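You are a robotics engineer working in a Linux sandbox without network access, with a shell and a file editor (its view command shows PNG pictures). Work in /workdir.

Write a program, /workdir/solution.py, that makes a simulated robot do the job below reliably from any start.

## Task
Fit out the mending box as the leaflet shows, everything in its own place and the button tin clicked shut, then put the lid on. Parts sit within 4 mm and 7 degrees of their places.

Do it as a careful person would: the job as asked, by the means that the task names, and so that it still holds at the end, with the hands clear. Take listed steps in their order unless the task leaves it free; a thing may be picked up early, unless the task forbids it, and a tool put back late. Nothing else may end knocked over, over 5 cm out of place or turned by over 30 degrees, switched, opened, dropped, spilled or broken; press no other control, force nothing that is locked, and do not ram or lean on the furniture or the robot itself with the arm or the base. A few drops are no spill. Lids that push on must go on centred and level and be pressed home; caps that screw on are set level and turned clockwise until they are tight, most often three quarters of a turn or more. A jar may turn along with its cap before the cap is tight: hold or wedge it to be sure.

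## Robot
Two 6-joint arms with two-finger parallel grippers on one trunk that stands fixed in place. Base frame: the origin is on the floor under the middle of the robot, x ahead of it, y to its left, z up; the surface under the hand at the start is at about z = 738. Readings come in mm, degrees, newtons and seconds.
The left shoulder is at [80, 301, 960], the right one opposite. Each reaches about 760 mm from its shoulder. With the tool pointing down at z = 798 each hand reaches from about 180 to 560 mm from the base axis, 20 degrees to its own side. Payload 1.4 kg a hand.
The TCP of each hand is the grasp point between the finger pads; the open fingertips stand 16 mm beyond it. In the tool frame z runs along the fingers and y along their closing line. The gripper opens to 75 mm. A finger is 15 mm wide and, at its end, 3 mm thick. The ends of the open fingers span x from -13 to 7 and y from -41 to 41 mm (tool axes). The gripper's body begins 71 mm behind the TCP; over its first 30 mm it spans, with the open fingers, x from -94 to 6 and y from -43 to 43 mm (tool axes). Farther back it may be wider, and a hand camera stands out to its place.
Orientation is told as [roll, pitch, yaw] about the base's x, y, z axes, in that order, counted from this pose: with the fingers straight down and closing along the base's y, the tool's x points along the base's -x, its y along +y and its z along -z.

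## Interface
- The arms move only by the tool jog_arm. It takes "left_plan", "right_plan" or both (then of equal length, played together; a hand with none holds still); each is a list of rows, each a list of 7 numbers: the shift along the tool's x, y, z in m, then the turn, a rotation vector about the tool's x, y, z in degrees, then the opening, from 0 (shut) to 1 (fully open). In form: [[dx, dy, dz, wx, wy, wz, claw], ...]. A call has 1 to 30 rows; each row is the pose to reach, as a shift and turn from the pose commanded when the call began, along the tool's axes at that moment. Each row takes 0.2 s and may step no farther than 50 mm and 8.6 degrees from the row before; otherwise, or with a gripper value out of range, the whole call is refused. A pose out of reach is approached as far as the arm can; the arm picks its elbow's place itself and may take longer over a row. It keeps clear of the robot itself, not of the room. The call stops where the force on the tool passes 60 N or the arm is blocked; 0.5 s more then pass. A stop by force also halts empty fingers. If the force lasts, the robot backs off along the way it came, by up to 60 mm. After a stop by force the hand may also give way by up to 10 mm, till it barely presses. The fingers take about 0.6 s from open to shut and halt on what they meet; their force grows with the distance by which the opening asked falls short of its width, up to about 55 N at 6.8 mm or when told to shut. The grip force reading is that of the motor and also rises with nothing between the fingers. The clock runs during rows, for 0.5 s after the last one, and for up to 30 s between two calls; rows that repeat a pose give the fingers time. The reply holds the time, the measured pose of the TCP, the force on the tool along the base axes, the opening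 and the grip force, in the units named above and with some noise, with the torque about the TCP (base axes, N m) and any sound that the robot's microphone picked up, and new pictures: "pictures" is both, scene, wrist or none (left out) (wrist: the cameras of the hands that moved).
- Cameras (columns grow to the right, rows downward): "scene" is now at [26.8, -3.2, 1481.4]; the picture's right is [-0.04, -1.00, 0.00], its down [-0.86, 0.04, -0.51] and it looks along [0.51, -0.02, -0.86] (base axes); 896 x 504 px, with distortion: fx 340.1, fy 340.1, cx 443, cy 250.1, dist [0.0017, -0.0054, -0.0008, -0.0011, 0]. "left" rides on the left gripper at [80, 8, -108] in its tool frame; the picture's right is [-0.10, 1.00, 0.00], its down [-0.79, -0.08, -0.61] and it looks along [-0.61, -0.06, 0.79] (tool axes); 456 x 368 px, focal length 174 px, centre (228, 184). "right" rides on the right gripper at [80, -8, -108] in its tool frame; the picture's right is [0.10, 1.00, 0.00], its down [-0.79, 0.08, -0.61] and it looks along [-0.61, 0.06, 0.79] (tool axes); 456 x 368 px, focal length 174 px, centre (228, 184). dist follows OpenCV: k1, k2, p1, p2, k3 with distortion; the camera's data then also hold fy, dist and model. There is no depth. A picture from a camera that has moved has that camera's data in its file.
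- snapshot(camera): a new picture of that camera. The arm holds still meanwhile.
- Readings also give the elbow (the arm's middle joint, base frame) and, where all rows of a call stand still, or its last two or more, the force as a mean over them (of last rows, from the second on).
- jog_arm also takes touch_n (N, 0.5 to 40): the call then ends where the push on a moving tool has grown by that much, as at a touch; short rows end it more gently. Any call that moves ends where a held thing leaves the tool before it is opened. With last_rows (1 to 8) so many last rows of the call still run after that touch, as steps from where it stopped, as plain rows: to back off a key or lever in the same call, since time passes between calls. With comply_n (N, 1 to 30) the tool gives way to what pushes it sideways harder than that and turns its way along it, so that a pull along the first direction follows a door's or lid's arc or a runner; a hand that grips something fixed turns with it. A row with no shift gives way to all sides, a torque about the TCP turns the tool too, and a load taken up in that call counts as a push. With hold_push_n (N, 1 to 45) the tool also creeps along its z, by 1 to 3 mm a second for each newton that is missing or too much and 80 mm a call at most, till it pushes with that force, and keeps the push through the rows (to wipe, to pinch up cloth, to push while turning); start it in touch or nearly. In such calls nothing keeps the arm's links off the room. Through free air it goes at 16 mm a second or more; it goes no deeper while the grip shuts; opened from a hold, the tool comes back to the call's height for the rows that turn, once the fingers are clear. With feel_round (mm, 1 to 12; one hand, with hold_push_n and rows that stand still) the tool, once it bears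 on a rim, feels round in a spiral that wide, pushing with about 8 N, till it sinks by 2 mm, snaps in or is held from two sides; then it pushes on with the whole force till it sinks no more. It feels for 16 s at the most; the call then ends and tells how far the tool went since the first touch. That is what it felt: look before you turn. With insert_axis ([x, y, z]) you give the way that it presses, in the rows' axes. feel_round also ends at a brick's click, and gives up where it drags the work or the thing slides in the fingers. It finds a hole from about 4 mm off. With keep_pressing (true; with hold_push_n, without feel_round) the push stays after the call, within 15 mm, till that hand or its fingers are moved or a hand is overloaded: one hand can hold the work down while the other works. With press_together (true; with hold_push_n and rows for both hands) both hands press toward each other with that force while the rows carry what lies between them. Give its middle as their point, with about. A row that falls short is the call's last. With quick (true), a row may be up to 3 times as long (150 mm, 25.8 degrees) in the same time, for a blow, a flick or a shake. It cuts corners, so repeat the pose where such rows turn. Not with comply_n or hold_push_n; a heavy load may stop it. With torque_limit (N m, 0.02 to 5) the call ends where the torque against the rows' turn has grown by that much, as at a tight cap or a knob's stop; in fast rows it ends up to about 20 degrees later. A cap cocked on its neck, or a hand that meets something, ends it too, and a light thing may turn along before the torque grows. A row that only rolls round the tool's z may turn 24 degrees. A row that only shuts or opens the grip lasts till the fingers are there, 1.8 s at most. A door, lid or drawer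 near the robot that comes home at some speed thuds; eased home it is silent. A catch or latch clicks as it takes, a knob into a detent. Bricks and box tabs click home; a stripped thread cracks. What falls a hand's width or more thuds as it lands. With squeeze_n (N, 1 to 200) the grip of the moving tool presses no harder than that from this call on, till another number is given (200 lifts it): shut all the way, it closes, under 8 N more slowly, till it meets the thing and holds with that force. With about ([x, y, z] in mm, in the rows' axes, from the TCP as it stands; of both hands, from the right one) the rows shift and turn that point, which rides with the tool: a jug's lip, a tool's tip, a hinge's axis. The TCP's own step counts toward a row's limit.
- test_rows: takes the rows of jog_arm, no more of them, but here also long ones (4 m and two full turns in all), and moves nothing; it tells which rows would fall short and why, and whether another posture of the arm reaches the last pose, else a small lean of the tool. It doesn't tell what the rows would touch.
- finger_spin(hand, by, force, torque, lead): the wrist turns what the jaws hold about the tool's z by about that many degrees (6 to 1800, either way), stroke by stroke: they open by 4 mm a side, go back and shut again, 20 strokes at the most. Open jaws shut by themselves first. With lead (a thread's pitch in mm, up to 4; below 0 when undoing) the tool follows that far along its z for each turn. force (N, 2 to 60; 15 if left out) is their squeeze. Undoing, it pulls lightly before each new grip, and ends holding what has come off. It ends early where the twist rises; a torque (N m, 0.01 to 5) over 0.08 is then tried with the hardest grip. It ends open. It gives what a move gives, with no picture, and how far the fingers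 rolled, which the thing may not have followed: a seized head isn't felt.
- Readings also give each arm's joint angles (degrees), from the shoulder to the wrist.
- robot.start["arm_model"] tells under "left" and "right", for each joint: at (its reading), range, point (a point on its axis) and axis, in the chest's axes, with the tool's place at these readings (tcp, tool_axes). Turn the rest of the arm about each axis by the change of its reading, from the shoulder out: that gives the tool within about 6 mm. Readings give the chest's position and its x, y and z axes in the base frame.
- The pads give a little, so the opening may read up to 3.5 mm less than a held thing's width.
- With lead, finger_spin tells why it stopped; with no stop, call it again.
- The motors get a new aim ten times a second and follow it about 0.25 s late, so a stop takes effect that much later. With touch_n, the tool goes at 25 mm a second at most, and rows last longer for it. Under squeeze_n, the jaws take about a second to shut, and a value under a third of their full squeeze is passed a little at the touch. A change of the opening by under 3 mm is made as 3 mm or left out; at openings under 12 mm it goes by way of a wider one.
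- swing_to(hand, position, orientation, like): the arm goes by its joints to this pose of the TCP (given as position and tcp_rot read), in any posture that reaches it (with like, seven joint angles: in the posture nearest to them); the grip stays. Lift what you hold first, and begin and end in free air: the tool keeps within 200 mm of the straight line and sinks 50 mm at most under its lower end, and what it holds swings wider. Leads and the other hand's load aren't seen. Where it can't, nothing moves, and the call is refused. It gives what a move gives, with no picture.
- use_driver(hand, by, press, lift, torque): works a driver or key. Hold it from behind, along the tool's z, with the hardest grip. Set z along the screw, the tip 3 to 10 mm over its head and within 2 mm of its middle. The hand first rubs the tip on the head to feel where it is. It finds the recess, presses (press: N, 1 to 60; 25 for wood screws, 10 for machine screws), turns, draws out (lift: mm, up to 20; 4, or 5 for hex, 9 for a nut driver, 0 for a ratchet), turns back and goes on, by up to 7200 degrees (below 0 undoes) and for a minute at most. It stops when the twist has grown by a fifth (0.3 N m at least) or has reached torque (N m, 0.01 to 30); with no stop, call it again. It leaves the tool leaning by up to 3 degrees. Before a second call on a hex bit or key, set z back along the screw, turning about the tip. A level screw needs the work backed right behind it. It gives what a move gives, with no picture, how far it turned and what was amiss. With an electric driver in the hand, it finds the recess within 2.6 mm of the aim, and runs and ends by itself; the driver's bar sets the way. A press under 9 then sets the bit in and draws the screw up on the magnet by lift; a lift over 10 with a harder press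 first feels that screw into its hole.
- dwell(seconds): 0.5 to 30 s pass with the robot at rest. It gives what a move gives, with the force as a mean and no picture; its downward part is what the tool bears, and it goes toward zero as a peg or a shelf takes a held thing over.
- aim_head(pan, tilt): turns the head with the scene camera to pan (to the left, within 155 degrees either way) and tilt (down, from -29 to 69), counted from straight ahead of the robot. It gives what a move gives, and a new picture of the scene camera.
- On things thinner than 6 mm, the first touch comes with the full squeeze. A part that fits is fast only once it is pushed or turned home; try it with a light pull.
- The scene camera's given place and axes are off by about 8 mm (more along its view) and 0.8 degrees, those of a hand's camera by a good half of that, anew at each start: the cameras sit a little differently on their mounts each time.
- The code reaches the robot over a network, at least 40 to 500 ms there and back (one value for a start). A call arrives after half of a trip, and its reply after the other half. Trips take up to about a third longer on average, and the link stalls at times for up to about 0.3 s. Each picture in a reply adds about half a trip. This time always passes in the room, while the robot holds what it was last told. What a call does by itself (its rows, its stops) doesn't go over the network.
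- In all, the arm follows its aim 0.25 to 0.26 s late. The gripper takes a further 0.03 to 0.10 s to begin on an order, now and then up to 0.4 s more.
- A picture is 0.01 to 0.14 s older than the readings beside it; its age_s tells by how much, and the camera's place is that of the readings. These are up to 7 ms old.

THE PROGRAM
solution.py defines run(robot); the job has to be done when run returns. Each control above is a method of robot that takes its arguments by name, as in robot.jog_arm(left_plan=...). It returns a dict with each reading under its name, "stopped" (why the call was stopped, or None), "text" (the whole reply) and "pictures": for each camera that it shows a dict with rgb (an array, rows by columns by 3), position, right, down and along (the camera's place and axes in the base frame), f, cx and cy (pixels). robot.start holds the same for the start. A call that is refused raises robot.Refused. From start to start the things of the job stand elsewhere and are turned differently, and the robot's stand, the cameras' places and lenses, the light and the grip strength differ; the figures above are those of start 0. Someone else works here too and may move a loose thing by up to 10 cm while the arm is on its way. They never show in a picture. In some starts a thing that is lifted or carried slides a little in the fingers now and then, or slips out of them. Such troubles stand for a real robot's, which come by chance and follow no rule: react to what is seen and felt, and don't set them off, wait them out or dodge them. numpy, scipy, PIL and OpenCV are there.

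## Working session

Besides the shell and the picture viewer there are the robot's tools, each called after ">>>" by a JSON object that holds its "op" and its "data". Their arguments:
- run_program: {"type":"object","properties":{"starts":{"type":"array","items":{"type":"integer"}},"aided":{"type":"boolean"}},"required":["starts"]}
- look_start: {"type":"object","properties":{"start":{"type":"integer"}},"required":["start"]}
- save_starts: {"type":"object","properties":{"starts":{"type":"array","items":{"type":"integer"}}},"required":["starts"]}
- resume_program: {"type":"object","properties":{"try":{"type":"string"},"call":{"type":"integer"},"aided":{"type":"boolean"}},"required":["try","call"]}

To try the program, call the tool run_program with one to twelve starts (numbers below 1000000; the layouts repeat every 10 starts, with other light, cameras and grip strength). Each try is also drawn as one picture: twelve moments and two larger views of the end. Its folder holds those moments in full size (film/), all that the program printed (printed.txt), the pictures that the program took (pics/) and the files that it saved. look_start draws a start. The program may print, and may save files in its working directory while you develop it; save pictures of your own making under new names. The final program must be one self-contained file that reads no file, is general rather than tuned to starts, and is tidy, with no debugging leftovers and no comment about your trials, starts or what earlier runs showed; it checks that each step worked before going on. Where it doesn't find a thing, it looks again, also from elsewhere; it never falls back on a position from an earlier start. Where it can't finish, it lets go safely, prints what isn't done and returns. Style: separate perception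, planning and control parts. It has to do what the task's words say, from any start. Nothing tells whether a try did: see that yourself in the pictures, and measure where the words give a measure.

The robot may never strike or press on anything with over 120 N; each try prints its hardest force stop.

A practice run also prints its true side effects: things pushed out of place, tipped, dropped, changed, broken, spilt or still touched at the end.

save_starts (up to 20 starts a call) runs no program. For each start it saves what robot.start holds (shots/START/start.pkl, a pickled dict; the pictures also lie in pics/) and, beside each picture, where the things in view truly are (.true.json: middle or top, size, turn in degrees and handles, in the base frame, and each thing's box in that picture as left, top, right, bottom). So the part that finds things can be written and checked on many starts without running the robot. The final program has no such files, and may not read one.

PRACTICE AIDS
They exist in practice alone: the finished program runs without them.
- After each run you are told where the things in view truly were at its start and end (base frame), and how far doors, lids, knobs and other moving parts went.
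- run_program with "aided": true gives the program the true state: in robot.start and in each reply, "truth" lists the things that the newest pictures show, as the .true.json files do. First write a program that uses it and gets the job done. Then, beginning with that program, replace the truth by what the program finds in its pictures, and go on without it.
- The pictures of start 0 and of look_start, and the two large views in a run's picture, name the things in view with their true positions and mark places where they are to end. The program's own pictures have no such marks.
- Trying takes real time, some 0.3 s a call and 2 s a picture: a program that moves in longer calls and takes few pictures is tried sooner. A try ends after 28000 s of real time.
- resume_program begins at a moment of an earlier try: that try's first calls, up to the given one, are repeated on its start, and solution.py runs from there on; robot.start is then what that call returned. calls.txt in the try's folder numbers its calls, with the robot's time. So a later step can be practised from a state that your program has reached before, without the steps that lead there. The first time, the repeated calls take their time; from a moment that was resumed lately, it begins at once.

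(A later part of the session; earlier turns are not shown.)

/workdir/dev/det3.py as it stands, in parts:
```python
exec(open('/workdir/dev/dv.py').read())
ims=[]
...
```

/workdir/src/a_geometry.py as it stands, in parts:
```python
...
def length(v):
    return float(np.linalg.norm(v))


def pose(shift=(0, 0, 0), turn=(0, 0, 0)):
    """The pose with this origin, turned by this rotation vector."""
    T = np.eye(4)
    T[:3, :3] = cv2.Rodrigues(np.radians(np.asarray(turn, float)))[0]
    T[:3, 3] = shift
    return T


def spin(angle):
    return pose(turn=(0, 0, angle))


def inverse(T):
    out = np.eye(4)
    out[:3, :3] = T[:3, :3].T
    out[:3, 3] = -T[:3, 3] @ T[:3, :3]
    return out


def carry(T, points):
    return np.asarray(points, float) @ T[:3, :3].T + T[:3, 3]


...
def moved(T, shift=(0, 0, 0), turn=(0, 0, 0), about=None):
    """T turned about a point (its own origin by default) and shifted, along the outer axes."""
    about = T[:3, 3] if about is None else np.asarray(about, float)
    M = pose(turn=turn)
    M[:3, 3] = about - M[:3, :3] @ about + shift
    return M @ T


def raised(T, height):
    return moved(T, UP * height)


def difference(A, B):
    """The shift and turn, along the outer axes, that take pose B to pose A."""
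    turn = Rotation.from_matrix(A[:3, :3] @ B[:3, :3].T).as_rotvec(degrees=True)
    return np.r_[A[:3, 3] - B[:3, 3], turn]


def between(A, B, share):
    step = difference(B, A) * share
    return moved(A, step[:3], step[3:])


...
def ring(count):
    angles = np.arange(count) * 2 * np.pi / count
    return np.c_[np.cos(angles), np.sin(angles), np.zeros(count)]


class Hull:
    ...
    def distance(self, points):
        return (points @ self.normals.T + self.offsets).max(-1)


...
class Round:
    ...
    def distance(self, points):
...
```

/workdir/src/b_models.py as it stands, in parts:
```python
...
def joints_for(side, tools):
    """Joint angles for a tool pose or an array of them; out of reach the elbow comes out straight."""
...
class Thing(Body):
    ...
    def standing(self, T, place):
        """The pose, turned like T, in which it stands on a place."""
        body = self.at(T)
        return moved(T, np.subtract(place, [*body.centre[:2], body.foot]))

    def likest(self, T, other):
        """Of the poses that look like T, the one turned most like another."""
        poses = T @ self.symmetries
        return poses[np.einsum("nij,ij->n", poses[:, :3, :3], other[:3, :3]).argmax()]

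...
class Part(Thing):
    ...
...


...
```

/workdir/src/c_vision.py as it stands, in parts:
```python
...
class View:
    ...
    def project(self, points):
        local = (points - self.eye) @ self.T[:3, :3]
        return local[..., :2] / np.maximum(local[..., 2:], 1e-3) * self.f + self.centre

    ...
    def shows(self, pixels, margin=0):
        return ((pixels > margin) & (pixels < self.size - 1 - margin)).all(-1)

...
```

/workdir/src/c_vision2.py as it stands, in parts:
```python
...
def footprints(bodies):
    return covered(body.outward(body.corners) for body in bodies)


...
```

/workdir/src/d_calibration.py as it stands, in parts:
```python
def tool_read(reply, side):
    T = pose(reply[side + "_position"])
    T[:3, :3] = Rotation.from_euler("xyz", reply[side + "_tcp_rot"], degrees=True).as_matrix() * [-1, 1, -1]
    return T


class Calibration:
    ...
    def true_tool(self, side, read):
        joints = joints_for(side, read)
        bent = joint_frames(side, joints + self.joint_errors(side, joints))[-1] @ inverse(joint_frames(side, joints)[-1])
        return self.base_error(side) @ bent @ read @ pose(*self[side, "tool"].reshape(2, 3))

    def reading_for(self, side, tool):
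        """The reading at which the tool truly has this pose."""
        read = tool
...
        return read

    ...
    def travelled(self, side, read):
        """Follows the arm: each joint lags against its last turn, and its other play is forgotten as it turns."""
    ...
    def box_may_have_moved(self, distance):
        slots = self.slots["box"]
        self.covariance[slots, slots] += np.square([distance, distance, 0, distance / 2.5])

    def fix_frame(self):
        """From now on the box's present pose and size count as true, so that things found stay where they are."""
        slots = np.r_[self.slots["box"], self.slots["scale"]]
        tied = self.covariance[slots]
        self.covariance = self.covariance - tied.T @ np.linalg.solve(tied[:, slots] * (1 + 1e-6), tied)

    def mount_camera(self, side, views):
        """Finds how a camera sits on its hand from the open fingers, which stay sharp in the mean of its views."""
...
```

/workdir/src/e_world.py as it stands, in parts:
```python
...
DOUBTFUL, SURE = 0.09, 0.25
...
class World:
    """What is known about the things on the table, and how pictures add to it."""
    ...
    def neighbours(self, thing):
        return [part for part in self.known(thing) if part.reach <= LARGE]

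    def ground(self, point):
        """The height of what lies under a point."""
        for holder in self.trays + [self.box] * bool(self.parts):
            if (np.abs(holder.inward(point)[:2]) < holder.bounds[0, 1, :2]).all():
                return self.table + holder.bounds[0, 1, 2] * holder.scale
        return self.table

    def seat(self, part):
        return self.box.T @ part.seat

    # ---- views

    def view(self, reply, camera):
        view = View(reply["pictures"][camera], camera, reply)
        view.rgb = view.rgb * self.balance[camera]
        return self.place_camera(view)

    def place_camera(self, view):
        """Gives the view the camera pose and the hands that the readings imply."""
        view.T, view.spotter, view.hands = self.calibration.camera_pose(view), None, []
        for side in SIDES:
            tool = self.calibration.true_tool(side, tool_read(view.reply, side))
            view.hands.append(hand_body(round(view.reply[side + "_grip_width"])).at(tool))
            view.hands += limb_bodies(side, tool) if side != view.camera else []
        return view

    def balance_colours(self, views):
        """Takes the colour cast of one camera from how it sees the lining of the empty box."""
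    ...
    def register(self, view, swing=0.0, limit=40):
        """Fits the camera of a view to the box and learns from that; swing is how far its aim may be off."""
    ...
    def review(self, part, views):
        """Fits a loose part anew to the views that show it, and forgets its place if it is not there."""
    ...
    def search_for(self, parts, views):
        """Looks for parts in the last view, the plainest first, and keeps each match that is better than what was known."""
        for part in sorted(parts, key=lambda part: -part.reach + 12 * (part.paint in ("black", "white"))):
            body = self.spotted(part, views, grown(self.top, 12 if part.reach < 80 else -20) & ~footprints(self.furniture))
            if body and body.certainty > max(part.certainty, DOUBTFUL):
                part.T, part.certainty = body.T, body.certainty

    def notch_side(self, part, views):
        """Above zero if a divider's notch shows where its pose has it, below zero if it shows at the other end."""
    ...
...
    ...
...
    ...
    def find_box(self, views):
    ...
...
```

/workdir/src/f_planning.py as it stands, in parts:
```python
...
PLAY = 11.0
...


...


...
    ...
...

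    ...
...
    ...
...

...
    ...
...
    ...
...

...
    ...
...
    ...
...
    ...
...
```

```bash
                evidence -= np.diff(np.linalg.norm(profile, axis=-1)[:, 4:-4].max(1))[0]
        return evidence

    def in_hand(self, part, tool, views):
        """The held part fitted to the views, or None if they do not show it between the fingers."""
        body = self.fitted(part, part.T, views, HELD, tool[:3, :3])
        if body.agreement < 0.6:
            slips = [moved(part.T, turn=tool[:3, 1] * angle, about=carry(tool, (0, 0, 8))) for angle in
                     np.array([-1, -0.5, -0.2, 0.2, 0.5, 1]) * min(2400 / part.reach, 80)]
            slips += [moved(part.T, way * far) for way in (-UP, tool[:3, 0], -tool[:3, 0]) for far in (6, 13)]
            body = max([body] + [self.fitted(part, T, views, HELD, tool[:3, :3]) for T in slips], key=lambda b: b.agreement + 0.08 * (b is body))
        return body if body.agreement > 0.35 else None

    def check_seat(self, part, views):
        """Notes and returns whether the views show the part in its place."""
        seat = self.seat(part)
        bodies = [self.rated(self.fitted(part, T, views, spreads), views) for T, spreads in ((seat, SEATED), (part.T, LOOSE))]
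        body = bodies[int(bodies[1].agreement > bodies[0].agreement + 0.12)]
        shift, turn = part.gap(body.T, seat)
        part.T, part.certainty, part.seated = body.T, body.certainty, body.agreement > 0.4 and shift < 3.5 and turn < 6
        if body.agreement <= 0.4 and body.certainty < DOUBTFUL:
            part.forget()
        return part.seated

    # ---- the table as a whole

    def mapped(self, views, feature, height=0):
        """The cells of the table's map in which any of the views shows a feature."""
        spotters = [self.spotter(view, self.box) for view in views]
        return np.any([spotter.mapped(getattr(spotter, feature), self.table + height) for spotter in spotters], 0)

    def find_top(self, views):
        """Maps the table's top from views of the head's camera."""
        bare = self.mapped(views, "bare")
        found = pieces(grown(grown(bare, -14), 14))
        if found:
            corners = corners_of(np.vstack([cells for cells in found if len(cells) > 0.12 * len(found[0])]))
            border = bare & grown(self.mapped(views, "clear") & ~bare, 6)
            tops = (covered([rectangle_round(corners, angle)]) for angle in np.arange(0, 90, 0.5))
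            self.top = max(tops, key=lambda top: (top & border & ~grown(top, -12)).sum())
        for view in views:
            view.spotter = None

    def find_large(self, thing, views):
        return best(self.spotted(thing, [view], grown(self.top, -60)) for view in views)

    def find_box(self, views):
        self.find_top(views)
        box = self.find_large(self.box, views)
        if box is None:
            return False
        self.calibration.box_may_have_moved(30)
        self.move_box(raised(box.T, self.table - box.T[2, 3]))
        return sum(self.register(view, 2, np.inf) for view in views) > 0

    def survey(self, views):
        """Once the box is found, finds the other large things in views of the head's camera."""
        self.steps = leaflet_steps(self.box.scale)
        self.parts, self.trays, self.furniture = sum(self.steps, []), [], []
        self.find_top([self.place_camera(view) for view in views])
        lid = self.find_large(self.parts[-1], views)
        if lid:
            self.parts[-1].T, self.parts[-1].certainty = lid.T, DOUBTFUL
        self.find_trays(views)
        self.find_furniture(views)

    def find_trays(self, views):
        """The tray with the stands is known by its shape, any other by having the same colour."""
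        tray = Thing("notions tray", notions_tray_solids(), self.box.scale)
        tray.grain = 8.0
        tray = self.find_large(tray, views)
        if tray is None:
            return
        self.trays = [tray]
        fittings = Thing(tray.name, tray.solids[5:], tray.scale)
        tray.T = max((tray.T, tray.T @ spin(180)), key=lambda T: self.fitted(fittings, T, views, resting(fittings)).agreement)
        tray.T = self.fitted(tray, tray.T, views, resting(tray)).T
        alike = self.mapped(views, "like_tray", TRAY_FLOOR) & grown(self.top, -10) & ~grown(footprints([tray, self.box]), 15)
        for cells in pieces(grown(alike, -5), 45)[:1]:
            middle, size, angle = cv2.minAreaRect(np.float32(cells[:, :2]))
            if min(size) > 150:
                self.trays.append(Body("tray", tray_solids(np.add(size, 10) / 2), pose((*middle, self.table), UP * angle)))

    def find_furniture(self, views):
        """What is large and not yet known is the leaflet, if it has no vivid colours, or else a basket."""
        large = [body for body in [self.box] + self.trays + self.known() if body.reach > LARGE]
        hidden = covered(views[0].on_level(views[0].project(body.outward(body.corners)), self.table) for body in large)
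        bare = grown(grown(self.mapped(views, "bare"), -13), 13)
        unknown = grown(self.top & self.mapped(views, "clear") & ~bare & ~grown(hidden, 6), -20)
        vivid = self.mapped(views, "vivid")
        for cells in pieces(grown(unknown, -30), 30):
            area = grown(grown(covered([cells]), 45) & unknown, 20)
            if vivid[area].mean() < 0.06 and area.sum() * CELL ** 2 > LARGE ** 2:
                self.furniture.append(self.leaflet_behind(MAP[area], views))
            else:
                self.furniture.append(Body("basket", basket_solids(corners_of(MAP[area])), pose(UP * self.table)))

    def leaflet_behind(self, cells, views):
        """The leaflet that hides these cells: it stands on their longest side that faces the robot."""
        corners = corners_of(cells)
        inward = np.cross(UP, np.roll(corners, -1, 0) - corners)
        T = spin(heading(inward[inward[:, 0].argmax()]))
        xs, ys, _ = (cells @ T[:3, :3]).T
        foot = ys[xs < xs.min() + 25]
        T, scale = T @ pose((xs.min(), (foot.min() + foot.max()) / 2, self.table)), np.ptp(foot) / LEAFLET_WIDTH
        leaflet = Body("leaflet", leaflet_solids())

        def arrange(x):
            leaflet.T, leaflet.scale = T @ pose((8 * x[0], 8 * x[1], 0), (0, 2 * x[2], 2 * x[3])), scale + 0.03 * x[4]

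        fit(arrange, 5, lambda: [(view, leaflet, self.fixed() + view.hands) for view in views], (8, 5, 2))
        return leaflet
E
python - <<'E'
def sub(p,*pairs):
    s=open(p).read()
    for a,b in zip(pairs[::2],pairs[1::2]):
        assert s.count(a)==1,(p,a,s.count(a));s=s.replace(a,b)
    open(p,'w').write(s)
open('dev/ed.py','w').write('''def sub(p,*pairs):
    p='/workdir/src/'+p if '/' not in p else p
    s=open(p).read()
    for a,b in zip(pairs[::2],pairs[1::2]):
        assert s.count(a)==1,(p,a,s.count(a));s=s.replace(a,b)
    open(p,'w').write(s)
def cut(p,a,b,new):
    "replace from a up to (not incl.) b"
    p='/workdir/src/'+p if '/' not in p else p
    s=open(p).read();assert s.count(a)==1,(a,s.count(a));i=s.index(a);j=s.index(b,i+1) if b else len(s)
    open(p,'w').write(s[:i]+new+s[j:])
''')
sub('src/c_vision.py','''    def sample(self, pixels, image=None):''','''    def sees(self, points, bodies, slack):
        """Which of the points are in the picture and not hidden by the bodies."""
        return self.shows(self.project(points), 5) & unhidden(points, self.eye, bodies, slack)

    def sample(self, pixels, image=None):''',
'self.camera, self.reply, self.hands, self.spotter = camera, reply, [], None','self.camera, self.reply, self.hands, self.spotter, self.registered = camera, reply, [], None, False',
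'''    def agreement(self):
        """The share of the edges that the picture shows where the body now puts them."""''','''    def confirmed(self):
        """How many of the edges the picture shows where the body now puts them."""''',
'''        return float(np.mean((score > 0.5) & (np.abs(shift - now) < 0.9)))
''','''        return np.sum((score > 0.5) & (np.abs(shift - now) < 0.9))


def agreement(outlines, doubt):
    """The share of the edges that are confirmed, reckoned as if there were so many more that are not."""
    return float(sum(outline.confirmed() for outline in outlines) / (sum(map(len, outlines)) + doubt))
''')
sub('src/a_geometry.py','''    def outward(self, points):''','''    def samples(self):
        """Some points spread through the body."""
        return self.outward(self.middle + 0.7 * (self.corners[::max(len(self.corners) // 25, 1)] - self.middle))

    def outward(self, points):''')
open('src/a_geometry.py','a').write('''

def unhidden(points, eye, bodies, slack):
    """Which of the points lie no more than the slack behind the bodies, as seen from the eye."""
    return trace(bodies, eye, unit(points - eye))[0] > np.linalg.norm(points - eye, axis=1) - slack


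def clearance(points, bodies, limit):
    """Distance from each of an array of points to the nearest of the bodies, or the limit if that is less."""
    flat = np.asfortranarray(points.reshape(-1, 3))
    low, high, nearest = flat.min(0) - limit, flat.max(0) + limit, np.full(len(flat), float(limit))
    for body in bodies:
        if length(np.clip(body.centre, low, high) - body.centre) < body.reach * body.scale:
            nearest = np.minimum(nearest, body.distance(flat, limit))
    return nearest.reshape(points.shape[:-1])
''')
sub('src/a_geometry.py','''    return np.asarray(points, float) @ T[:3, :3].T + T[:3, 3]
''','''    return np.asarray(points, float) @ T[:3, :3].T + T[:3, 3]


def carry_all(poses, points):
    """The points as carried by each of an array of poses."""
    return points @ poses[:, :3, :3].transpose(0, 2, 1) + poses[:, None, :3, 3]
''')
sub('src/b_models.py','''    def ways_to_rest(self, step):''','''    def gap(self, T, other):
        """How far its middle is shifted, and how far it is turned, between two poses."""
        turn = difference(self.likest(T, other), other)[3:]
        turn = np.cross(turn, other[:3, 2]) if self.turns == ROUND else turn
        return length(self.at(T).centre - self.at(other).centre), length(turn)

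    def ways_to_rest(self, step):''',
'''        self.seated = False
''','''        self.seated, self.failures = False, 0

    def forget(self):
        self.last_seen = self.last_seen if self.T is None else self.centre
        self.T, self.certainty, self.seated = None, 0.0, False
''',
'''    Each pinch is a point to grip it at, the direction in which the fingers close and its width there.
    """

    def __init__(self, name, solids, scale, seat, mouth, pinches, squeeze=22, **looks):
        super().__init__(name, solids, scale, **looks)
''','''    Each pinch is a point to grip it at, the direction in which the fingers close and its width there.
    notch is the x of a notch that makes its ends differ; a lid is pushed on.
    """

    def __init__(self, name, solids, scale, seat, mouth, pinches, squeeze=22, notch=None, lid=False, **looks):
        super().__init__(name, solids, scale, **looks)
        self.notch, self.lid, self.last_seen = notch, lid, None
''',
'def divider(name, solids, scale, seat, offsets, turns):','def divider(name, solids, scale, seat, offsets, **more):','squeeze=35, turns=turns)','squeeze=35, **more)',
'(0, 22, 70, 100), 2)]','(0, 22, 70, 100), turns=2)]','(-8, -35, 46, -60, 62), 1) for k, x in enumerate(SHORT_SLOTS)]','(-8, -35, 46, -60, 62), notch=LONG_SLOT)\n         for k, x in enumerate(SHORT_SLOTS)]',
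'level=FLOOR + 35, squeeze=16)','level=FLOOR + 35, squeeze=16, lid=True)','squeeze=55, turns=2)','squeeze=55, lid=True, turns=2)',
'''    rim = foot + 18 * unit(foot - foot.mean(0)) + UP * 120
    return [Hull(np.vstack([foot, rim]), "basket")]''','''    out = unit(outline - outline.mean(0))
    return [Hull(np.vstack([outline - 12 * out, outline + 6 * out + UP * 120]), "basket")]''','def basket_solids(foot)','def basket_solids(outline)',
'''LIMBS = [''','''CAMERA = block((75, 99), (-20, 20), (-130, -106), "hand")


@functools.lru_cache(maxsize=None)
def hand_points(opening):
    """Points all over a hand and its camera, the closest together at the fingertips."""
    heights, backs, thicknesses = np.transpose(FINGER[::-1])
    points = []
    for z, count in ((15, 3), (9, 4), (3, 4), (-5, 5), (-14, 5), (-23, 5), (-32, 5), (-42, 5), (-54, 7)):
        xs = np.linspace(np.interp(z, heights, backs), FINGER_FRONT, count)
        section = [(x, np.interp(z, heights, thicknesses)) for x in xs] + [(x, 0) for x in xs[[0, -1]] if z < 0]
        points += [(x, sign * (opening / 2 + y), z) for x, y in section for sign in (-1, 1)]
    plate, palm, wrist = palm_solids(opening)
    points += itertools.product(np.linspace(-94, 6, 5), np.linspace(-1, 1, 5) * plate.corners[:, 1].max(), [-62])
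    return np.vstack([points, palm.corners, wrist.corners[::7], CAMERA.corners])


LIMBS = [''','''    return Body("hand", finger_solids(opening) + palm_solids(opening))
''','''    return Body("hand", finger_solids(opening) + palm_solids(opening))
''',
'''"""The upper arm, forearm and wrist for a pose of the tool."""''','''"""The upper arm, forearm, wrist and camera for a pose of the tool."""''',
'''for size, radius in ((264, 45), (252, 42), (74, 38))]
''','''for size, radius in ((264, 45), (252, 42), (74, 38))]
LIMBS.append(Body("limb", [CAMERA, block((0, 75), (-15, 15), (-135, -95), "hand")]))
''',"frames[2] @ pose(turn=(0, -13.8, 0)), frames[3]))]","frames[2] @ pose(turn=(0, -13.8, 0)), frames[3], tool))]")
import sys;sys.path.insert(0,'dev');from ed import cut
cut('d_calibration.py','        joints = joints_for(side, inverse(self.base_error(side)) @ tool @ inverse','    def room','''        read = tool
        for _ in range(4):
            read = moved(read, *difference(tool, self.true_tool(side, read)).reshape(2, 3))
        return read

''')
E
cat > src/f_planning.py <<'E'


# ======================================================================================
# Planning
# ======================================================================================

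CEILING = 88.0
REGRIP = 5.0
PLAY = 11.0

# How far beyond the TCP a pinch may lie, and what counts against that.
DEPTHS = ((3, 0.0), (8, 0.2), (12, 1.2), (18, 5.0))


def other(side):
    return SIDES[side == "left"]


def arm_bodies(side, tool):
    return [hand_body(FULL_OPENING).at(tool)] + limb_bodies(side, tool)


def drawn_in(side, azimuth, roll=0.0):
    """The pose of a hand that is held high and near its shoulder."""
    return joint_frames(side, (azimuth, 3, 102, 68, 0, roll))[-1]


class Grips:
    """Ways to hold a part: poses of the tool in the part's frame, with the width held and what counts against each."""

    def __init__(self, grips):
        self.poses, self.widths, self.flaws = map(np.array, zip(*grips))

    @classmethod
    def of(cls, part):
        grips, body = [], part.at(np.eye(4))
        for rank, (point, closing, width) in enumerate(part.pinches):
            for y in (closing, -closing)[:1 + (part.turns != ROUND)]:
                pinch = pose(point)
                pinch[:3, :3] = np.c_[np.cross(y, np.roll(y, 1)), y, np.roll(y, 1)]
                grips += [(pinch @ pose(turn=(0, angle, 0)) @ pose(-UP * depth), width, flaw + 0.5 * rank)
                          for angle in np.arange(0, 360, 7.5) for depth, flaw in DEPTHS]
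        return cls(grip for grip in grips if body.distance(carry(grip[0], hand_points(round(grip[1]) + 8)), 5).min() > 2
                   and body.distance(carry(grip[0], [(0, grip[1] / 2 - 1, 11)]), 5)[0] < 0.3)


class Station:
    """A pose in which a part is taken up or put down; onward is the cost of getting it from there to its seat."""

    def __init__(self, T, mouth=0.0, onward=np.inf):
        self.T, self.mouth, self.onward, self.costs = T, mouth, onward, None


class Planner:
    """Chooses grips, places, viewpoints and paths. Its costs are about 1 for each slight risk."""

    def __init__(self, world):
        self.world, self.grips, self.random = world, {}, np.random.default_rng(0)

    def grips_for(self, part):
        if part.name not in self.grips:
            self.grips[part.name] = Grips.of(part)
        return self.grips[part.name]

    # ---- grips

    def rate(self, part, station, side, grips, without=None):
        """For each grip, the cost and the pose of the best way to have the hand at a station."""
        tools = (station.T @ part.symmetries)[None] @ grips.poses[:, None]
        tilt, slant = np.degrees(np.arccos(-tools[..., 2, 2].clip(-1, 1))), np.degrees(np.abs(tools[..., 2, 1]))
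        some = np.nonzero((tilt < 80) & (slant < np.minimum(slant.min(1, keepdims=True) + 4, 35)))
        costs = np.full(tilt.shape, np.inf)
        above = tools[some] + np.outer([0, 0, station.mouth + 15, 0], [0, 0, 0, 1])
        room = np.minimum(*(self.world.calibration.room(side, poses) for poses in (tools[some], above)))
        costs[some] = np.where(room > 0.3, 5 / (room.clip(0) + 1) + (tilt[some] / 45) ** 2 + (slant[some] / 15) ** 2, np.inf)
        for width in np.unique(grips.widths):
            some = np.nonzero(np.isfinite(costs) & (grips.widths == width)[:, None])
            if len(some[0]):
                costs[some] += self.tightness(tools[some], round(width + PLAY / 2), (part, without))
        return costs.min(1), tools[np.arange(len(tools)), costs.argmin(1)]

    def tightness(self, tools, opening, ignored):
        """The cost of how near a hand in each of some poses, and on its way down there, comes to things."""
        world, hand = self.world, hand_points(opening)
        leeway = 1 + np.linalg.norm(hand - (0, 0, 10), axis=1) / 45
        points = carry_all(tools, hand)
        floor = np.minimum(clearance(points, world.trays, 15), points[..., 2] - world.table)
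        bodies = [body for body in world.fixed() + world.known() if body not in world.trays and body not in ignored]
        beside = clearance(points, bodies, 25)
        beside[:, ::2] = np.minimum(beside[:, ::2], clearance(points[:, ::2] + UP * 25, bodies, 25))
        beside = np.minimum(beside, clearance(points + UP * 65, [PLATFORM] + world.furniture, 25))
        floor, beside = (np.where(gaps < limit, gaps / leeway, 15).min(1) for gaps, limit in ((floor, 15), (beside, 25)))
        return np.where((floor > 0.5) & (beside > -1), 3 / (floor.clip(0) + 0.5) + 18 / (beside.clip(-1) + 1.6) - 1.2, np.inf)

    def opening_for(self, part, tool, width):
        """The opening that leaves the fingers the most room between a part and its neighbours."""
        plays = np.array([1.8, 1.4, 1, 0.75, 0.5]) * PLAY
        openings = np.minimum(width + plays, FULL_OPENING).round()
        return openings[np.argmin([self.tightness(tool[None], opening, (part,))[0] + 30 / play for opening, play in zip(openings, plays)])]

    def costs_at(self, part, station, without=None):
        """The cost of each grip at a station, for each hand."""
        if station.costs is None:
            station.costs, station.tools = map(np.array, zip(*(
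                self.rate(part, station, side, self.grips_for(part), without) for side in SIDES)))
        return station.costs

    # ---- routes of parts

    def free_spots(self, part):
        """Places on the table and its trays that have the most room round them."""
        world = self.world
        things = [Body("", [solid], tray.T, tray.scale) for tray in world.trays for solid in tray.solids[1:]]
        room = room_within(grown(world.top, -25) & ~footprints([world.box, PLATFORM] + things + world.furniture + world.known(part)))
        reaches = np.array([np.linalg.norm((MAP - SHOULDERS[side])[..., :2], axis=-1) for side in SIDES])
        merit = np.where((room > part.reach + 5) & (reaches.min(0) < 600) & (reaches.min(0) > 200),
                         np.minimum(room, 70) - 0.2 * reaches.max(0).clip(520, 750), -np.inf)
        spots = []
        while len(spots) < 7 and np.isfinite(merit.max()):
            spot = MAP[np.unravel_index(merit.argmax(), merit.shape)]
            merit[np.linalg.norm(MAP - spot, axis=-1) < 110] = -np.inf
            spots.append(spot + UP * world.ground(spot))
        return spots

    def stopovers(self, part, seat):
        """Stations at which a part can be put down and taken anew on the way to its seat."""
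        world, flaws = self.world, self.grips_for(part).flaws
        stations = [Station(world.seat(twin), twin.mouth) for twin in world.parts
                    if part.notch and twin.notch and twin is not part and not twin.seated]
        if part.paint != "ply":
            stations = [Station(part.standing(way, spot)) for spot in self.free_spots(part) for way in part.ways_to_rest(45)]
        for _ in range(3):
            onward = np.min([self.costs_at(part, station) + station.onward for station in stations + [seat]], 0)
            for station in stations:
                station.onward = (station.costs + flaws + onward).min() + REGRIP
        return stations

    def seat_station(self, part):
        return Station(self.world.seat(part), part.mouth, 0.0)

    def pick(self, part, aside=False):
        """How to take a part up to get it to its seat, or else aside: the cost, hand, tool pose, width and stations ahead."""
        start, seat, grips = Station(part.T), self.seat_station(part), self.grips_for(part)
        taking, stations = self.costs_at(part, start) + grips.flaws, [seat][aside:]
        if not np.isfinite(taking).any():
            return np.inf, None, None, None, []
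        totals = taking + self.costs_at(part, seat)
        if aside or totals.min() > taking.min() + (seat.costs + grips.flaws).min() + REGRIP:
            stations += [station for station in self.stopovers(part, seat) if part.gap(station.T, part.T)[0] > 20 + 100 * aside]
            totals = taking + np.min([station.costs + station.onward for station in stations] + [taking + np.inf], 0)
        chance = self.random.random(totals.shape) * part.failures
        hand, grip = np.unravel_index((totals + chance).argmin(), totals.shape)
        return totals[hand, grip], SIDES[hand], start.tools[hand, grip], grips.widths[grip], stations

    def put(self, part, side, grip, width, stations):
        """Where to put a part as it is now held: the cost, the station and the tool's pose there."""
        choice = np.inf, None, None
        for station in sorted(stations, key=lambda station: station.onward):
            if station.onward < choice[0]:
                (cost,), (tool,) = self.rate(part, station, side, Grips([(grip, width, 0)]))
                choice = min(choice, (cost + station.onward, station, tool), key=lambda option: option[0])
        return choice

    def difficulty(self, part, without=None):
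        """The least cost of taking a part up at all."""
        return (self.costs_at(part, Station(part.T), without) + self.grips_for(part).flaws).min()

    def hindrance(self, part):
        """A loose part that had better be moved before this one is taken, if there is one."""
        cost, culprit = min(self.difficulty(part), 60), None
        for neighbour in self.world.neighbours(part) if cost > 3 * REGRIP else ():
            if not neighbour.seated and length(neighbour.centre - part.centre) < part.reach + neighbour.reach + 110:
                detour = self.difficulty(part, neighbour) + 2 * REGRIP
                if detour < cost and detour + self.difficulty(neighbour) < cost:
                    cost, culprit = detour + self.difficulty(neighbour), neighbour
        return culprit

    def press(self, part):
        """The hand, and its pose, to bear on the middle of a lid with shut fingers."""
        top = pose(UP * part.corners[:, 2].max() * part.scale)
        fingers = Grips((top @ spin(turn) @ pose(turn=(0, 180 + tilt, 0)) @ pose((-1, 0, -15)), 0, 0)
                        for tilt in range(-50, 51, 5) for turn in range(0, 360 // part.turns, 15))
        options = [(*self.rate(part, Station(part.T), side, fingers), side) for side in SIDES]
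        costs, tools, side = min(options, key=lambda option: option[0].min())
        return side, tools[costs.argmin()]

    # ---- viewpoints

    def viewpoint(self, side, tools, body, eyes=(), margin=18.0):
        """A pose from which a hand's camera sees a body well, and differently from some eyes, with its cost.

        tools are the present poses of both hands.
        """
        world, mount, count = self.world, self.world.calibration.mounts[side], 900
        low, high = np.transpose([(-25, 25), (115, 190), (-40, 40), (-105, 105), (-0.4, 0.4), (-0.7, -0.2), (140, 260)])
        draws = self.random.uniform(low, high, (count, 7))
        turns = Rotation.from_euler("ZYX", draws[:, :3] + (heading(body.centre - SHOULDERS[side]), 0, 0), degrees=True)
        distance = draws[:, 6] + margin + 90 * (np.arange(count) % 5 == 0)
        poses = np.tile(np.eye(4), (count, 1, 1))
        poses[:, :3, :3] = (turns * Rotation.from_euler("z", draws[:, 3:4], degrees=True)).as_matrix()
        aims = carry(mount, unit(np.c_[draws[:, 4:6], np.ones(count)]) * distance[:, None])
        poses[:, :3, 3] = body.centre - np.einsum("nij,nj->ni", poses[:, :3, :3], aims)
        points, lenses = carry_all(poses, hand_points(FULL_OPENING)[::2]), carry_all(poses, mount[None, :3, 3])[:, 0]
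        arm = arm_bodies(other(side), tools[other(side)])
        feasible = ((world.calibration.room(side, poses) > 4) & (points[..., 2].min(1) > world.table + CEILING + margin - 18)
                    & (clearance(points, world.fixed() + world.known(), margin).min(1) >= margin)
                    & (clearance(points, arm, 50).min(1) >= 50))
        rays = unit(lenses - body.centre)
        costs = distance / 60 + np.abs(joints_for(side, poses) - joints_for(side, tools[side])).max(1) / 120
        costs += sum(2.5 * np.abs(rays @ unit(eye - body.centre)) ** 3 for eye in eyes) + 6 * np.maximum(0.6 - rays[:, 2], 0)
        hiding = [thing for thing in world.fixed() + world.known() if thing.name != body.name] + arm
        sizes = np.ptp(body.corners, axis=0)
        faces = np.abs(rays @ body.T[:3, :3]) @ (sizes.min() / sizes)
        options = [(costs[k] - 1.5 * min(faces[k], 1) + 5 * (1 - unhidden(body.samples(), lenses[k], hiding, 5).mean()), poses[k])
                   for k in np.argsort(np.where(feasible, costs - 1.5 * faces, np.inf))[:min(feasible.sum(), 30)]
                   if self.limb_room(side, poses[k], arm) > 30]
        return min(options, key=lambda option: option[0], default=(np.inf, None))

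    # ---- paths

    def limb_room(self, side, tool, arm):
        """How far the forearm and wrist stay from the other arm and the furniture."""
        joints = np.array([frame[:3, 3] for frame in joint_frames(side, joints_for(side, tool))])
        return clearance(np.vstack([np.linspace(joints[2], joints[3], 7), joints[4]]), arm + self.world.furniture, 100).min() - 42

    def path(self, side, tools, goal, points):
        """Poses that take a hand over the things to its goal, and the room that they leave.

        points lie on the hand and on what it holds, in the tool's frame.
        """
        world, arm = self.world, arm_bodies(other(side), tools[other(side)])
        ends = [joints_for(side, T) for T in (tools[side], goal)]
        near = [drawn_in(side, joints[0], joints[5]) for joints in ends]

        def aloft(T, ceiling):
            return raised(T, max(world.table + ceiling - carry(T, points)[:, 2].min(), 0))

        def room(poses):
            hand = carry_all(np.array(poses), points)
            beside = clearance(hand, world.furniture + [PLATFORM], 25).min(1)
            allowance = np.max([25 - beside[k] - 0.15 * np.abs(hand - hand[k]).max((1, 2)) for k in (0, -1)], 0)
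            return min((beside + allowance.clip(0)).min(), clearance(hand, arm, 35).min() - 10,
                       *(self.limb_room(side, T, arm) for T in poses[::-2]))

        options = []
        for ceiling, detour in ((CEILING, []), (1.7 * CEILING, []), (CEILING, near[:1]), (CEILING, near[1:]), (CEILING, near)):
            stops = [joints_for(side, T) for T in (aloft(tools[side], ceiling), *detour, aloft(goal, ceiling))]
            poses = [tools[side], aloft(tools[side], ceiling)]
            for a, b in zip(stops, stops[1:]):
                poses += [aloft(joint_frames(side, q)[-1], ceiling) for q in np.linspace(a, b, 2 + int(np.abs(a - b).max() / 4))[1:-1]]
            poses += [aloft(goal, ceiling), goal]
            options.append((poses, room(poses)))
            if options[-1][1] > 18:
                break
        return max(options, key=lambda option: option[1])
E
```

```text
/dev/vda        252G  2.2G   79G   3% /
```

```bash
cd /workdir && python - <<'E'
import sys;sys.path.insert(0,'dev');from ed import *
cut('f_planning.py','                grips += [(pinch @','\n\nclass Station','''                for angle, (depth, flaw) in itertools.product(np.arange(0, 360, 7.5), DEPTHS):
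                    grip = pinch @ pose(turn=(0, angle, 0)) @ pose(-UP * depth)
                    touches = body.distance(carry(grip, [(0, width / 2 - 1.5, min(depth, 12))]), 5)[0] < 0.5
                    if touches and body.distance(carry(grip, hand_points(round(width) + 8)), 5).min() > 2:
                        grips.append((grip, width, flaw + 0.5 * rank))
        return cls(grips)
''')
E
cat > src/g_control.py <<'E'


# ======================================================================================
# Control
# ======================================================================================

class Mishap(Exception):
    """A step has not gone as planned."""


class Load:
    """A part in a hand; grip is the tool's pose in the part's frame and width the opening that it takes."""

    def __init__(self, side, part, grip, width):
        self.side, self.part, self.grip, self.width = side, part, grip, width


class Arms:
    """Moves the hands to true poses and takes their pictures."""

    def __init__(self, robot, world, planner):
        self.robot, self.world, self.planner, self.reply = robot, world, planner, robot.start
        self.commanded = {side: tool_read(robot.start, side) for side in SIDES}
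        self.opening = dict.fromkeys(SIDES, FULL_OPENING)
        self.load, self.clicked = None, False

    def tool(self, side):
        return self.world.calibration.true_tool(side, tool_read(self.reply, side))

    def tools(self):
        return {side: self.tool(side) for side in SIDES}

    def width(self, side):
        return self.reply[side + "_grip_width"]

    def jog(self, plans, **options):
        """Plays rows through the readings given for each hand; returns whether the call was stopped."""
        for side, readings in plans.items():
            steps = [difference(inverse(self.commanded[side]) @ T, np.eye(4)) for T in readings]
            options[side + "_plan"] = [np.r_[step[:3] / 1000, step[3:], self.opening[side] / FULL_OPENING].tolist() for step in steps]
        self.reply = self.robot.jog_arm(**options)
        self.clicked |= "click" in self.reply["text"]
        stopped = bool(self.reply["stopped"])
        for side, readings in plans.items():
            read = tool_read(self.reply, side)
            for T in (readings[:1] if stopped else readings) + [read]:
                self.world.calibration.travelled(side, T)
            lag = difference(read, readings[-1]).reshape(2, 3)
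            squares = (lag * lag).sum(1, keepdims=True)
            self.commanded[side] = read if stopped else moved(readings[-1], *lag * squares / (squares + [[9.0], [1.0]]))
        self.mind_load()
        return stopped

    def mind_load(self):
        load = self.load
        if load:
            load.part.T = self.tool(load.side) @ inverse(load.grip)
            if self.width(load.side) < 0.4 * load.width:
                load.part.forget()
                self.load = None
                raise Mishap("it slipped out of the fingers")

    def follow(self, side, tools, step=30.0, **options):
        """Moves through true poses in rows of at most so many mm; returns whether it was stopped."""
        readings, last = [], self.commanded[side]
        for T in (self.world.calibration.reading_for(side, tool) for tool in tools):
            rows = int(np.ceil((np.linalg.norm(difference(T, last).reshape(2, 3), axis=1) / (step, 6.5)).max()))
            readings += [between(last, T, (k + 1) / rows) for k in range(rows)]
            last = T
        return any(self.jog({side: readings[first:first + 24]}, **options) for first in range(0, len(readings), 24))

    def slide(self, side, tool, step=12.0, **options):
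        return self.follow(side, [tool], step, **options)

    def lower(self, side, tool, force):
        """Moves down to a pose until something resists; returns how far above the pose it has ended."""
        height = self.tool(side)[2, 3]
        while self.slide(side, tool, 5.0, touch_n=force) and self.tool(side)[2, 3] < height - 0.8:
            height = self.tool(side)[2, 3]
        return self.tool(side)[2, 3] - tool[2, 3]

    def travel(self, side, goal):
        """Goes over the things to a pose, after taking the other arm out of the way if need be."""
        points = hand_points(round(max(self.width(side), self.opening[side])))[::2]
        if self.load and self.load.side == side:
            points = np.vstack([points, self.load.part.at(inverse(self.load.grip)).outward(self.load.part.corners)])
        poses, room = self.planner.path(side, self.tools(), goal, points)
        for azimuth in (0, 60):
            if room <= 18:
                self.draw_in(other(side), azimuth)
                poses, room = self.planner.path(side, self.tools(), goal, points)
        if room < 0:
            raise Mishap("there is no clear way for the hand")
        if self.follow(side, poses[1:]):
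            raise Mishap("the arm met something on its way")

    def draw_in(self, side, azimuth):
        """Takes an empty hand high and near its shoulder, and at least so many degrees round to its own side."""
        if self.load and self.load.side == side:
            return
        joints, outward = joints_for(side, self.tool(side)), 1 if side == "left" else -1
        for goal in drawn_in(side, joints[0], joints[5]), drawn_in(side, outward * max(outward * joints[0], azimuth), joints[5] / 2):
            self.follow(side, self.planner.path(side, self.tools(), goal, hand_points(FULL_OPENING)[::2])[0][1:], 45.0)

    def set_fingers(self, side, opening, squeeze=200):
        self.opening[side] = min(opening, FULL_OPENING)
        self.jog({side: [self.commanded[side]]}, squeeze_n=squeeze)

    def look(self, *sides):
        """Views of the hands' cameras, taken at one moment."""
        self.jog({side: [self.commanded[side]] for side in sides}, pictures="wrist")
        return [self.world.view(self.reply, side) for side in sides]

    def overview(self):
        """Views of the whole table from the head, with the arms out of the way."""
        for side in SIDES:
            self.draw_in(side, 88)
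        return [self.world.view(self.robot.aim_head(pan=pan, tilt=56), "scene") for pan in (30, -15)]


class Job:
    """Puts the parts in, step by step, and sees to it that each has got to its place."""

    TRIES = 7

    def __init__(self, robot):
        self.world = World(robot.start)
        self.planner = Planner(self.world)
        self.arms = Arms(robot, self.world, self.planner)

    # ---- looking

    def look(self, *sides):
        """Views of the hands' cameras, set right by the box where they show it."""
        world, views = self.world, self.arms.look(*sides)
        for view in views:
            if length(view.eye - world.box.centre) < 400 and view.shows(view.project(world.box.centre)):
                world.register(view) or self.find_box_again(view)
        return [world.place_camera(view) for view in views]

    def find_box_again(self, view):
        self.world.calibration.box_may_have_moved(2)
        return self.world.register(view, 2)

    def go_to_see(self, body, sides=SIDES, eyes=(), margin=18.0):
        """Takes the better placed of some hands to where it sees a body; returns that hand, or None."""
        tools = self.arms.tools()
        _, tool, side = min(((*self.planner.viewpoint(side, tools, body, eyes, margin), side) for side in sides), key=lambda o: o[0])
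        if tool is None:
            return None
        self.arms.opening[side] = FULL_OPENING
        self.arms.travel(side, tool)
        return side

    def view_of(self, body, views=(), sides=SIDES):
        """A list with one more view of a body, unless no hand can get to see it."""
        side = self.go_to_see(body, sides, [view.eye for view in views])
        return [*views, *(self.look(side) if side else ())]

    def get_bearings(self):
        """Finds the box, learns the errors of arms and cameras from views of it, and then finds all else."""
        world, overview = self.world, self.arms.overview()
        if not world.find_box(overview):
            raise Mishap("the box was not found")
        world.balance_colours(overview)
        world.survey(overview)
        for side in SIDES[::-1]:
            views = []
            while len(views) < 6 and self.go_to_see(world.box, [side], [view.eye for view in views], (50, 35, 22)[min(len(views), 2)]):
                views += self.arms.look(side)
                if len(views) > 2:
                    continue
            world.calibration.mount_camera(side, views)
            if sum(world.register(view, 7, 100) for view in views) < 3:
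                raise Mishap(f"the {side} hand's camera does not make out the box")
            world.balance_colours([world.place_camera(view) for view in views])
        world.calibration.fix_frame()
        world.survey(overview)
        self.search_overview(overview)

    def search_overview(self, overview):
        for view in overview:
            self.world.search_for([part for part in self.world.parts if part.certainty < SURE and not part.seated], [view])

    def examine(self, part, side=None):
        """Looks closely at a loose part and its neighbours; returns the views, or none if the part is not there."""
        world, views = self.world, []
        sides = [side or min(SIDES, key=lambda s: length(part.centre - SHOULDERS[s]))]
        for count in range(3):
            views = self.view_of(part, views, sides)
            found = world.review(part, views)
            if part.T is None:
                return []
            plain = part.certainty > SURE and part.T[2, 2] > 0.99 and not part.notch
            if found and (plain or count > 0):
                break
        for neighbour in world.neighbours(part):
            if not neighbour.seated and length(neighbour.centre - part.centre) < part.reach + neighbour.reach + 45:
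                world.review(neighbour, views)
        if part.notch and world.notch_side(part, views) < 0:
            part.T = part.T @ spin(180)
        return views

    def find(self, part):
        """Views that show a part where it now is; it is searched for from near and from afar if need be."""
        world = self.world
        views = self.examine(part) if part.T is not None else []
        places = [part.last_seen] * (part.last_seen is not None) + [None, *world.lookouts(), None]
        while not views and places:
            place = places.pop(0)
            if place is None:
                self.search_overview(self.arms.overview())
            else:
                for view in self.view_of(part.at(part.standing(np.eye(4), (*place[:2], world.ground(place))))):
                    world.search_for([p for p in world.parts if p.T is None], [view])
            views = self.examine(part) if part.T is not None else []
        if not views:
            raise Mishap("it was not found")
        return views

    # ---- handling

    def take(self, part, side, tool, width, views):
        """Picks a part up with a planned grip, which is aimed anew as the hand comes near."""
        world, arms = self.world, self.arms
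        planned, grip = part.T, inverse(part.T) @ tool
        arms.opening[side] = self.planner.opening_for(part, tool, width)
        arms.travel(side, raised(tool, max(45, part.outward(part.corners)[:, 2].max() + 40 - tool[2, 3])))
        for height in (45, 0):
            if not world.review(part, views[-1:] + self.look(side)) and (height or part.T is None):
                raise Mishap("it is no longer where it was")
            if part.gap(part.T, planned)[0] > 8 or part.gap(part.T, planned)[1] > 20:
                raise Mishap("it has moved")
            tool = part.likest(part.T, planned) @ grip
            if height:
                arms.slide(side, raised(tool, arms.tool(side)[2, 3] - tool[2, 3] - 8))
            if arms.lower(side, tool, 5) > 4:
                raise Mishap("the fingers met something")
        arms.set_fingers(side, 0, part.squeeze)
        if not width - 4.5 < arms.width(side) < width + 3 or arms.width(side) < 0.4:
            arms.set_fingers(side, arms.width(side) + PLAY + width * (arms.width(side) < width))
            raise Mishap("the fingers did not close on it as they should")
        arms.load = Load(side, part, inverse(part.likest(part.T, planned)) @ arms.tool(side), arms.width(side))
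        part.seated = False
        arms.slide(side, raised(tool, max(world.table + CEILING - part.foot, 20)), 10.0)

    def sight_load(self, watcher):
        """Finds how the held part sits in the fingers; returns the views."""
        load = self.arms.load
        views = self.look(*filter(None, (watcher, load.side)))
        self.arms.mind_load()
        body = self.world.in_hand(load.part, self.arms.tool(load.side), views)
        if body:
            load.part.T, load.grip = body.T, inverse(body.T) @ self.arms.tool(load.side)
        return views

    def watcher_for(self, body):
        """Takes the free hand to where it sees a body from another side than the hand that holds it."""
        side = self.arms.load.side
        return self.go_to_see(body, [other(side)], [carry(self.arms.tool(side), self.world.calibration.mounts[side][:3, 3])])

    def bring(self, stations):
        """Carries the held part over the best of some stations; returns that one and the hand that watches."""
        arms, load, watcher = self.arms, self.arms.load, None
        for _ in range(3):
            grip = load.grip
            cost, station, tool = self.planner.put(load.part, load.side, grip, load.width, stations)
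            if cost > 6 * REGRIP and len(stations) == 1:
                stations = stations + self.planner.stopovers(load.part, stations[0])
                cost, station, tool = self.planner.put(load.part, load.side, grip, load.width, stations)
            if tool is None:
                raise Mishap("it cannot be put down as it is held")
            arms.travel(load.side, raised(tool, max(self.world.table + CEILING - load.part.at(station.T).foot, station.mouth + 15)))
            watcher = self.watcher_for(load.part.at(raised(station.T, station.mouth))) if station.mouth else None
            self.sight_load(watcher)
            if np.all(np.linalg.norm(difference(load.grip, grip).reshape(2, 3), axis=1) < (5, 8)):
                break
        return station, watcher

    def aim(self, target, height):
        """The pose of the tool that has the held part so high over a target."""
        load = self.arms.load
        return raised(load.part.likest(target, load.part.T), height) @ load.grip

    def insert(self, station, watcher):
        """Lines the held part up over its holder and lowers it in."""
        world, arms, load = self.world, self.arms, self.arms.load
        seat = inverse(world.box.T) @ station.T if station.onward else load.part.seat
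        for attempt in range(4):
            for _ in range(3):
                arms.slide(load.side, self.aim(world.box.T @ seat, station.mouth + 6))
                self.sight_load(watcher)
                shift, turn = difference(self.aim(world.box.T @ seat, 0), arms.tool(load.side)).reshape(2, 3)
                if length(shift[:2]) + np.radians(length(turn)) * load.part.reach < 2:
                    break
            target = moved(world.box.T @ seat, ring(3)[attempt - 1] * 0.8 * (attempt > 1))
            arms.slide(load.side, self.aim(target, station.mouth + 4))
            if arms.lower(load.side, self.aim(target, -4), 4 + attempt) < 6.5 or load.part.lid:
                return
            world.calibration.box_may_have_moved(0.3)
            arms.slide(load.side, raised(arms.tool(load.side), 4))
        raise Mishap("it does not go into its holder")

    def let_go(self):
        """Opens the fingers a little and lifts them clear."""
        arms, load = self.arms, self.arms.load
        arms.load = None
        arms.set_fingers(load.side, load.width + 0.7 * PLAY)
        arms.slide(load.side, raised(arms.tool(load.side), 55), 8.0)

    def set_down(self, target):
        self.arms.slide(self.arms.load.side, self.aim(target, 12))
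        self.arms.lower(self.arms.load.side, self.aim(target, -4), 2)
        self.let_go()

    def press_home(self, part):
        """Presses on the middle of a lid, harder and harder until it clicks."""
        arms = self.arms
        side, tool = self.planner.press(part)
        arms.opening[side], arms.clicked = 0, False
        arms.travel(side, raised(tool, 15))
        for force in (15, 30, 45):
            if not arms.clicked:
                arms.lower(side, raised(tool, -8), 4)
                arms.jog({side: [arms.commanded[side]] * 12}, hold_push_n=force, insert_axis=(-tool[2, :3]).tolist())
                arms.jog({side: [arms.commanded[side]] * 12}, hold_push_n=1, insert_axis=(-tool[2, :3]).tolist())
                arms.slide(side, raised(tool, 5))
        arms.slide(side, raised(tool, 50))

    def check(self, part, views=()):
        """Whether a part is seen in its place; it is looked at from more sides before it counts as out of it."""
        body = part.at(self.world.seat(part))
        for _ in range(3):
            part.T = body.T if part.T is None else part.T
            if views and self.world.check_seat(part, views):
                return True
            views = self.view_of(body, views)[-2:]
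        return self.world.check_seat(part, views)

    def advance(self, part, aside=False):
        """Takes a part up once and puts it into its seat or, failing that, where it is better placed for it."""
        views = self.find(part)
        culprit = None if aside else self.planner.hindrance(part)
        if culprit:
            return self.advance(culprit, True)
        cost, side, tool, width, stations = self.planner.pick(part, aside)
        if not np.isfinite(cost):
            raise Mishap("no hand can get it to its place")
        self.take(part, side, tool, width, views)
        station, watcher = self.bring(stations)
        if not station.mouth:
            return self.set_down(station.T)
        self.insert(station, watcher)
        self.let_go()
        self.world.calibration.box_may_have_moved(0.3)
        if not station.onward:
            if part.lid:
                self.press_home(part)
            if not self.check(part, self.look(*filter(None, (watcher, side)))):
                raise Mishap("it does not sit in its place")

    def recover(self):
        """Puts down what is held, on a free spot."""
        arms, load = self.arms, self.arms.load
        if load:
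            arms.slide(load.side, raised(arms.tool(load.side), max(self.world.table + CEILING - load.part.foot, 1)))
            stations = self.planner.stopovers(load.part, self.planner.seat_station(load.part))
            self.set_down(self.bring(stations)[0].T)

    def fit_out(self):
        for step in self.world.steps:
            while pending := [part for part in step if not part.seated and part.failures < self.TRIES]:
                self.attempt(min(pending, key=self.urgency))

    def urgency(self, part):
        """Within a step, parts that are easy to get at come first, and of those the ones with the longest way."""
        if part.T is None:
            return int(part.failures), True, 0.0
        return int(part.failures), self.planner.difficulty(part) > 3 * REGRIP, -length(self.world.seat(part)[:3, 3] - part.centre)

    def attempt(self, part):
        part.failures += 0.25
        try:
            self.advance(part)
        except Mishap as mishap:
            part.failures, part.trouble = part.failures + 0.75, str(mishap)
            self.recover()


def run(robot):
    job = Job(robot)
    job.get_bearings()
    job.fit_out()
    for part in job.world.parts:
        if not part.seated:
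            print(f"Not done: the {part.name} is not in its place.")
E
python - <<'E'
import sys;sys.path.insert(0,'/workdir/dev');from ed import *
sub('e_world.py','''    # ---- views
''','''    def lookouts(self):
        """Places over which to look for something that is missing, the likeliest first."""
        holders = self.trays[:1] + [self.box]
        places = [holder.outward(np.multiply(holder.bounds[0, 1], corner)) for holder in holders
                  for corner in ((0.5, 0.5, 0), (-0.5, -0.5, 0), (0.6, -0.6, 0), (-0.6, 0.6, 0))]
        reached = np.min([np.linalg.norm((MAP - SHOULDERS[side])[..., :2], axis=-1) for side in SIDES], 0) < 700
        spread = MAP[::55, ::55][(self.top & reached & ~footprints(self.furniture + holders))[::55, ::55]]
        return places + sorted(spread, key=lambda place: length(place - holders[0].centre))

    # ---- views
''')
sub('g_control.py','''            while len(views) < 6 and self.go_to_see(world.box, [side], [view.eye for view in views], (50, 35, 22)[min(len(views), 2)]):
                views += self.arms.look(side)
                if len(views) > 2:
                    continue
            world.calibration.mount_camera(side, views)
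            if sum(world.register(view, 7, 100) for view in views) < 3:
''','''            while len(views) < 7 and self.go_to_see(world.box, [side], [view.eye for view in views], 45 if len(views) < 3 else 20):
                views += self.arms.look(side)
                if len(views) == 3:
                    world.calibration.mount_camera(side, views)
                for view in views if len(views) >= 3 else ():
                    view.registered or world.register(view, 7, 100)
            if sum(view.registered for view in views) < 3:
''')
E
```

```text
(no output)
```

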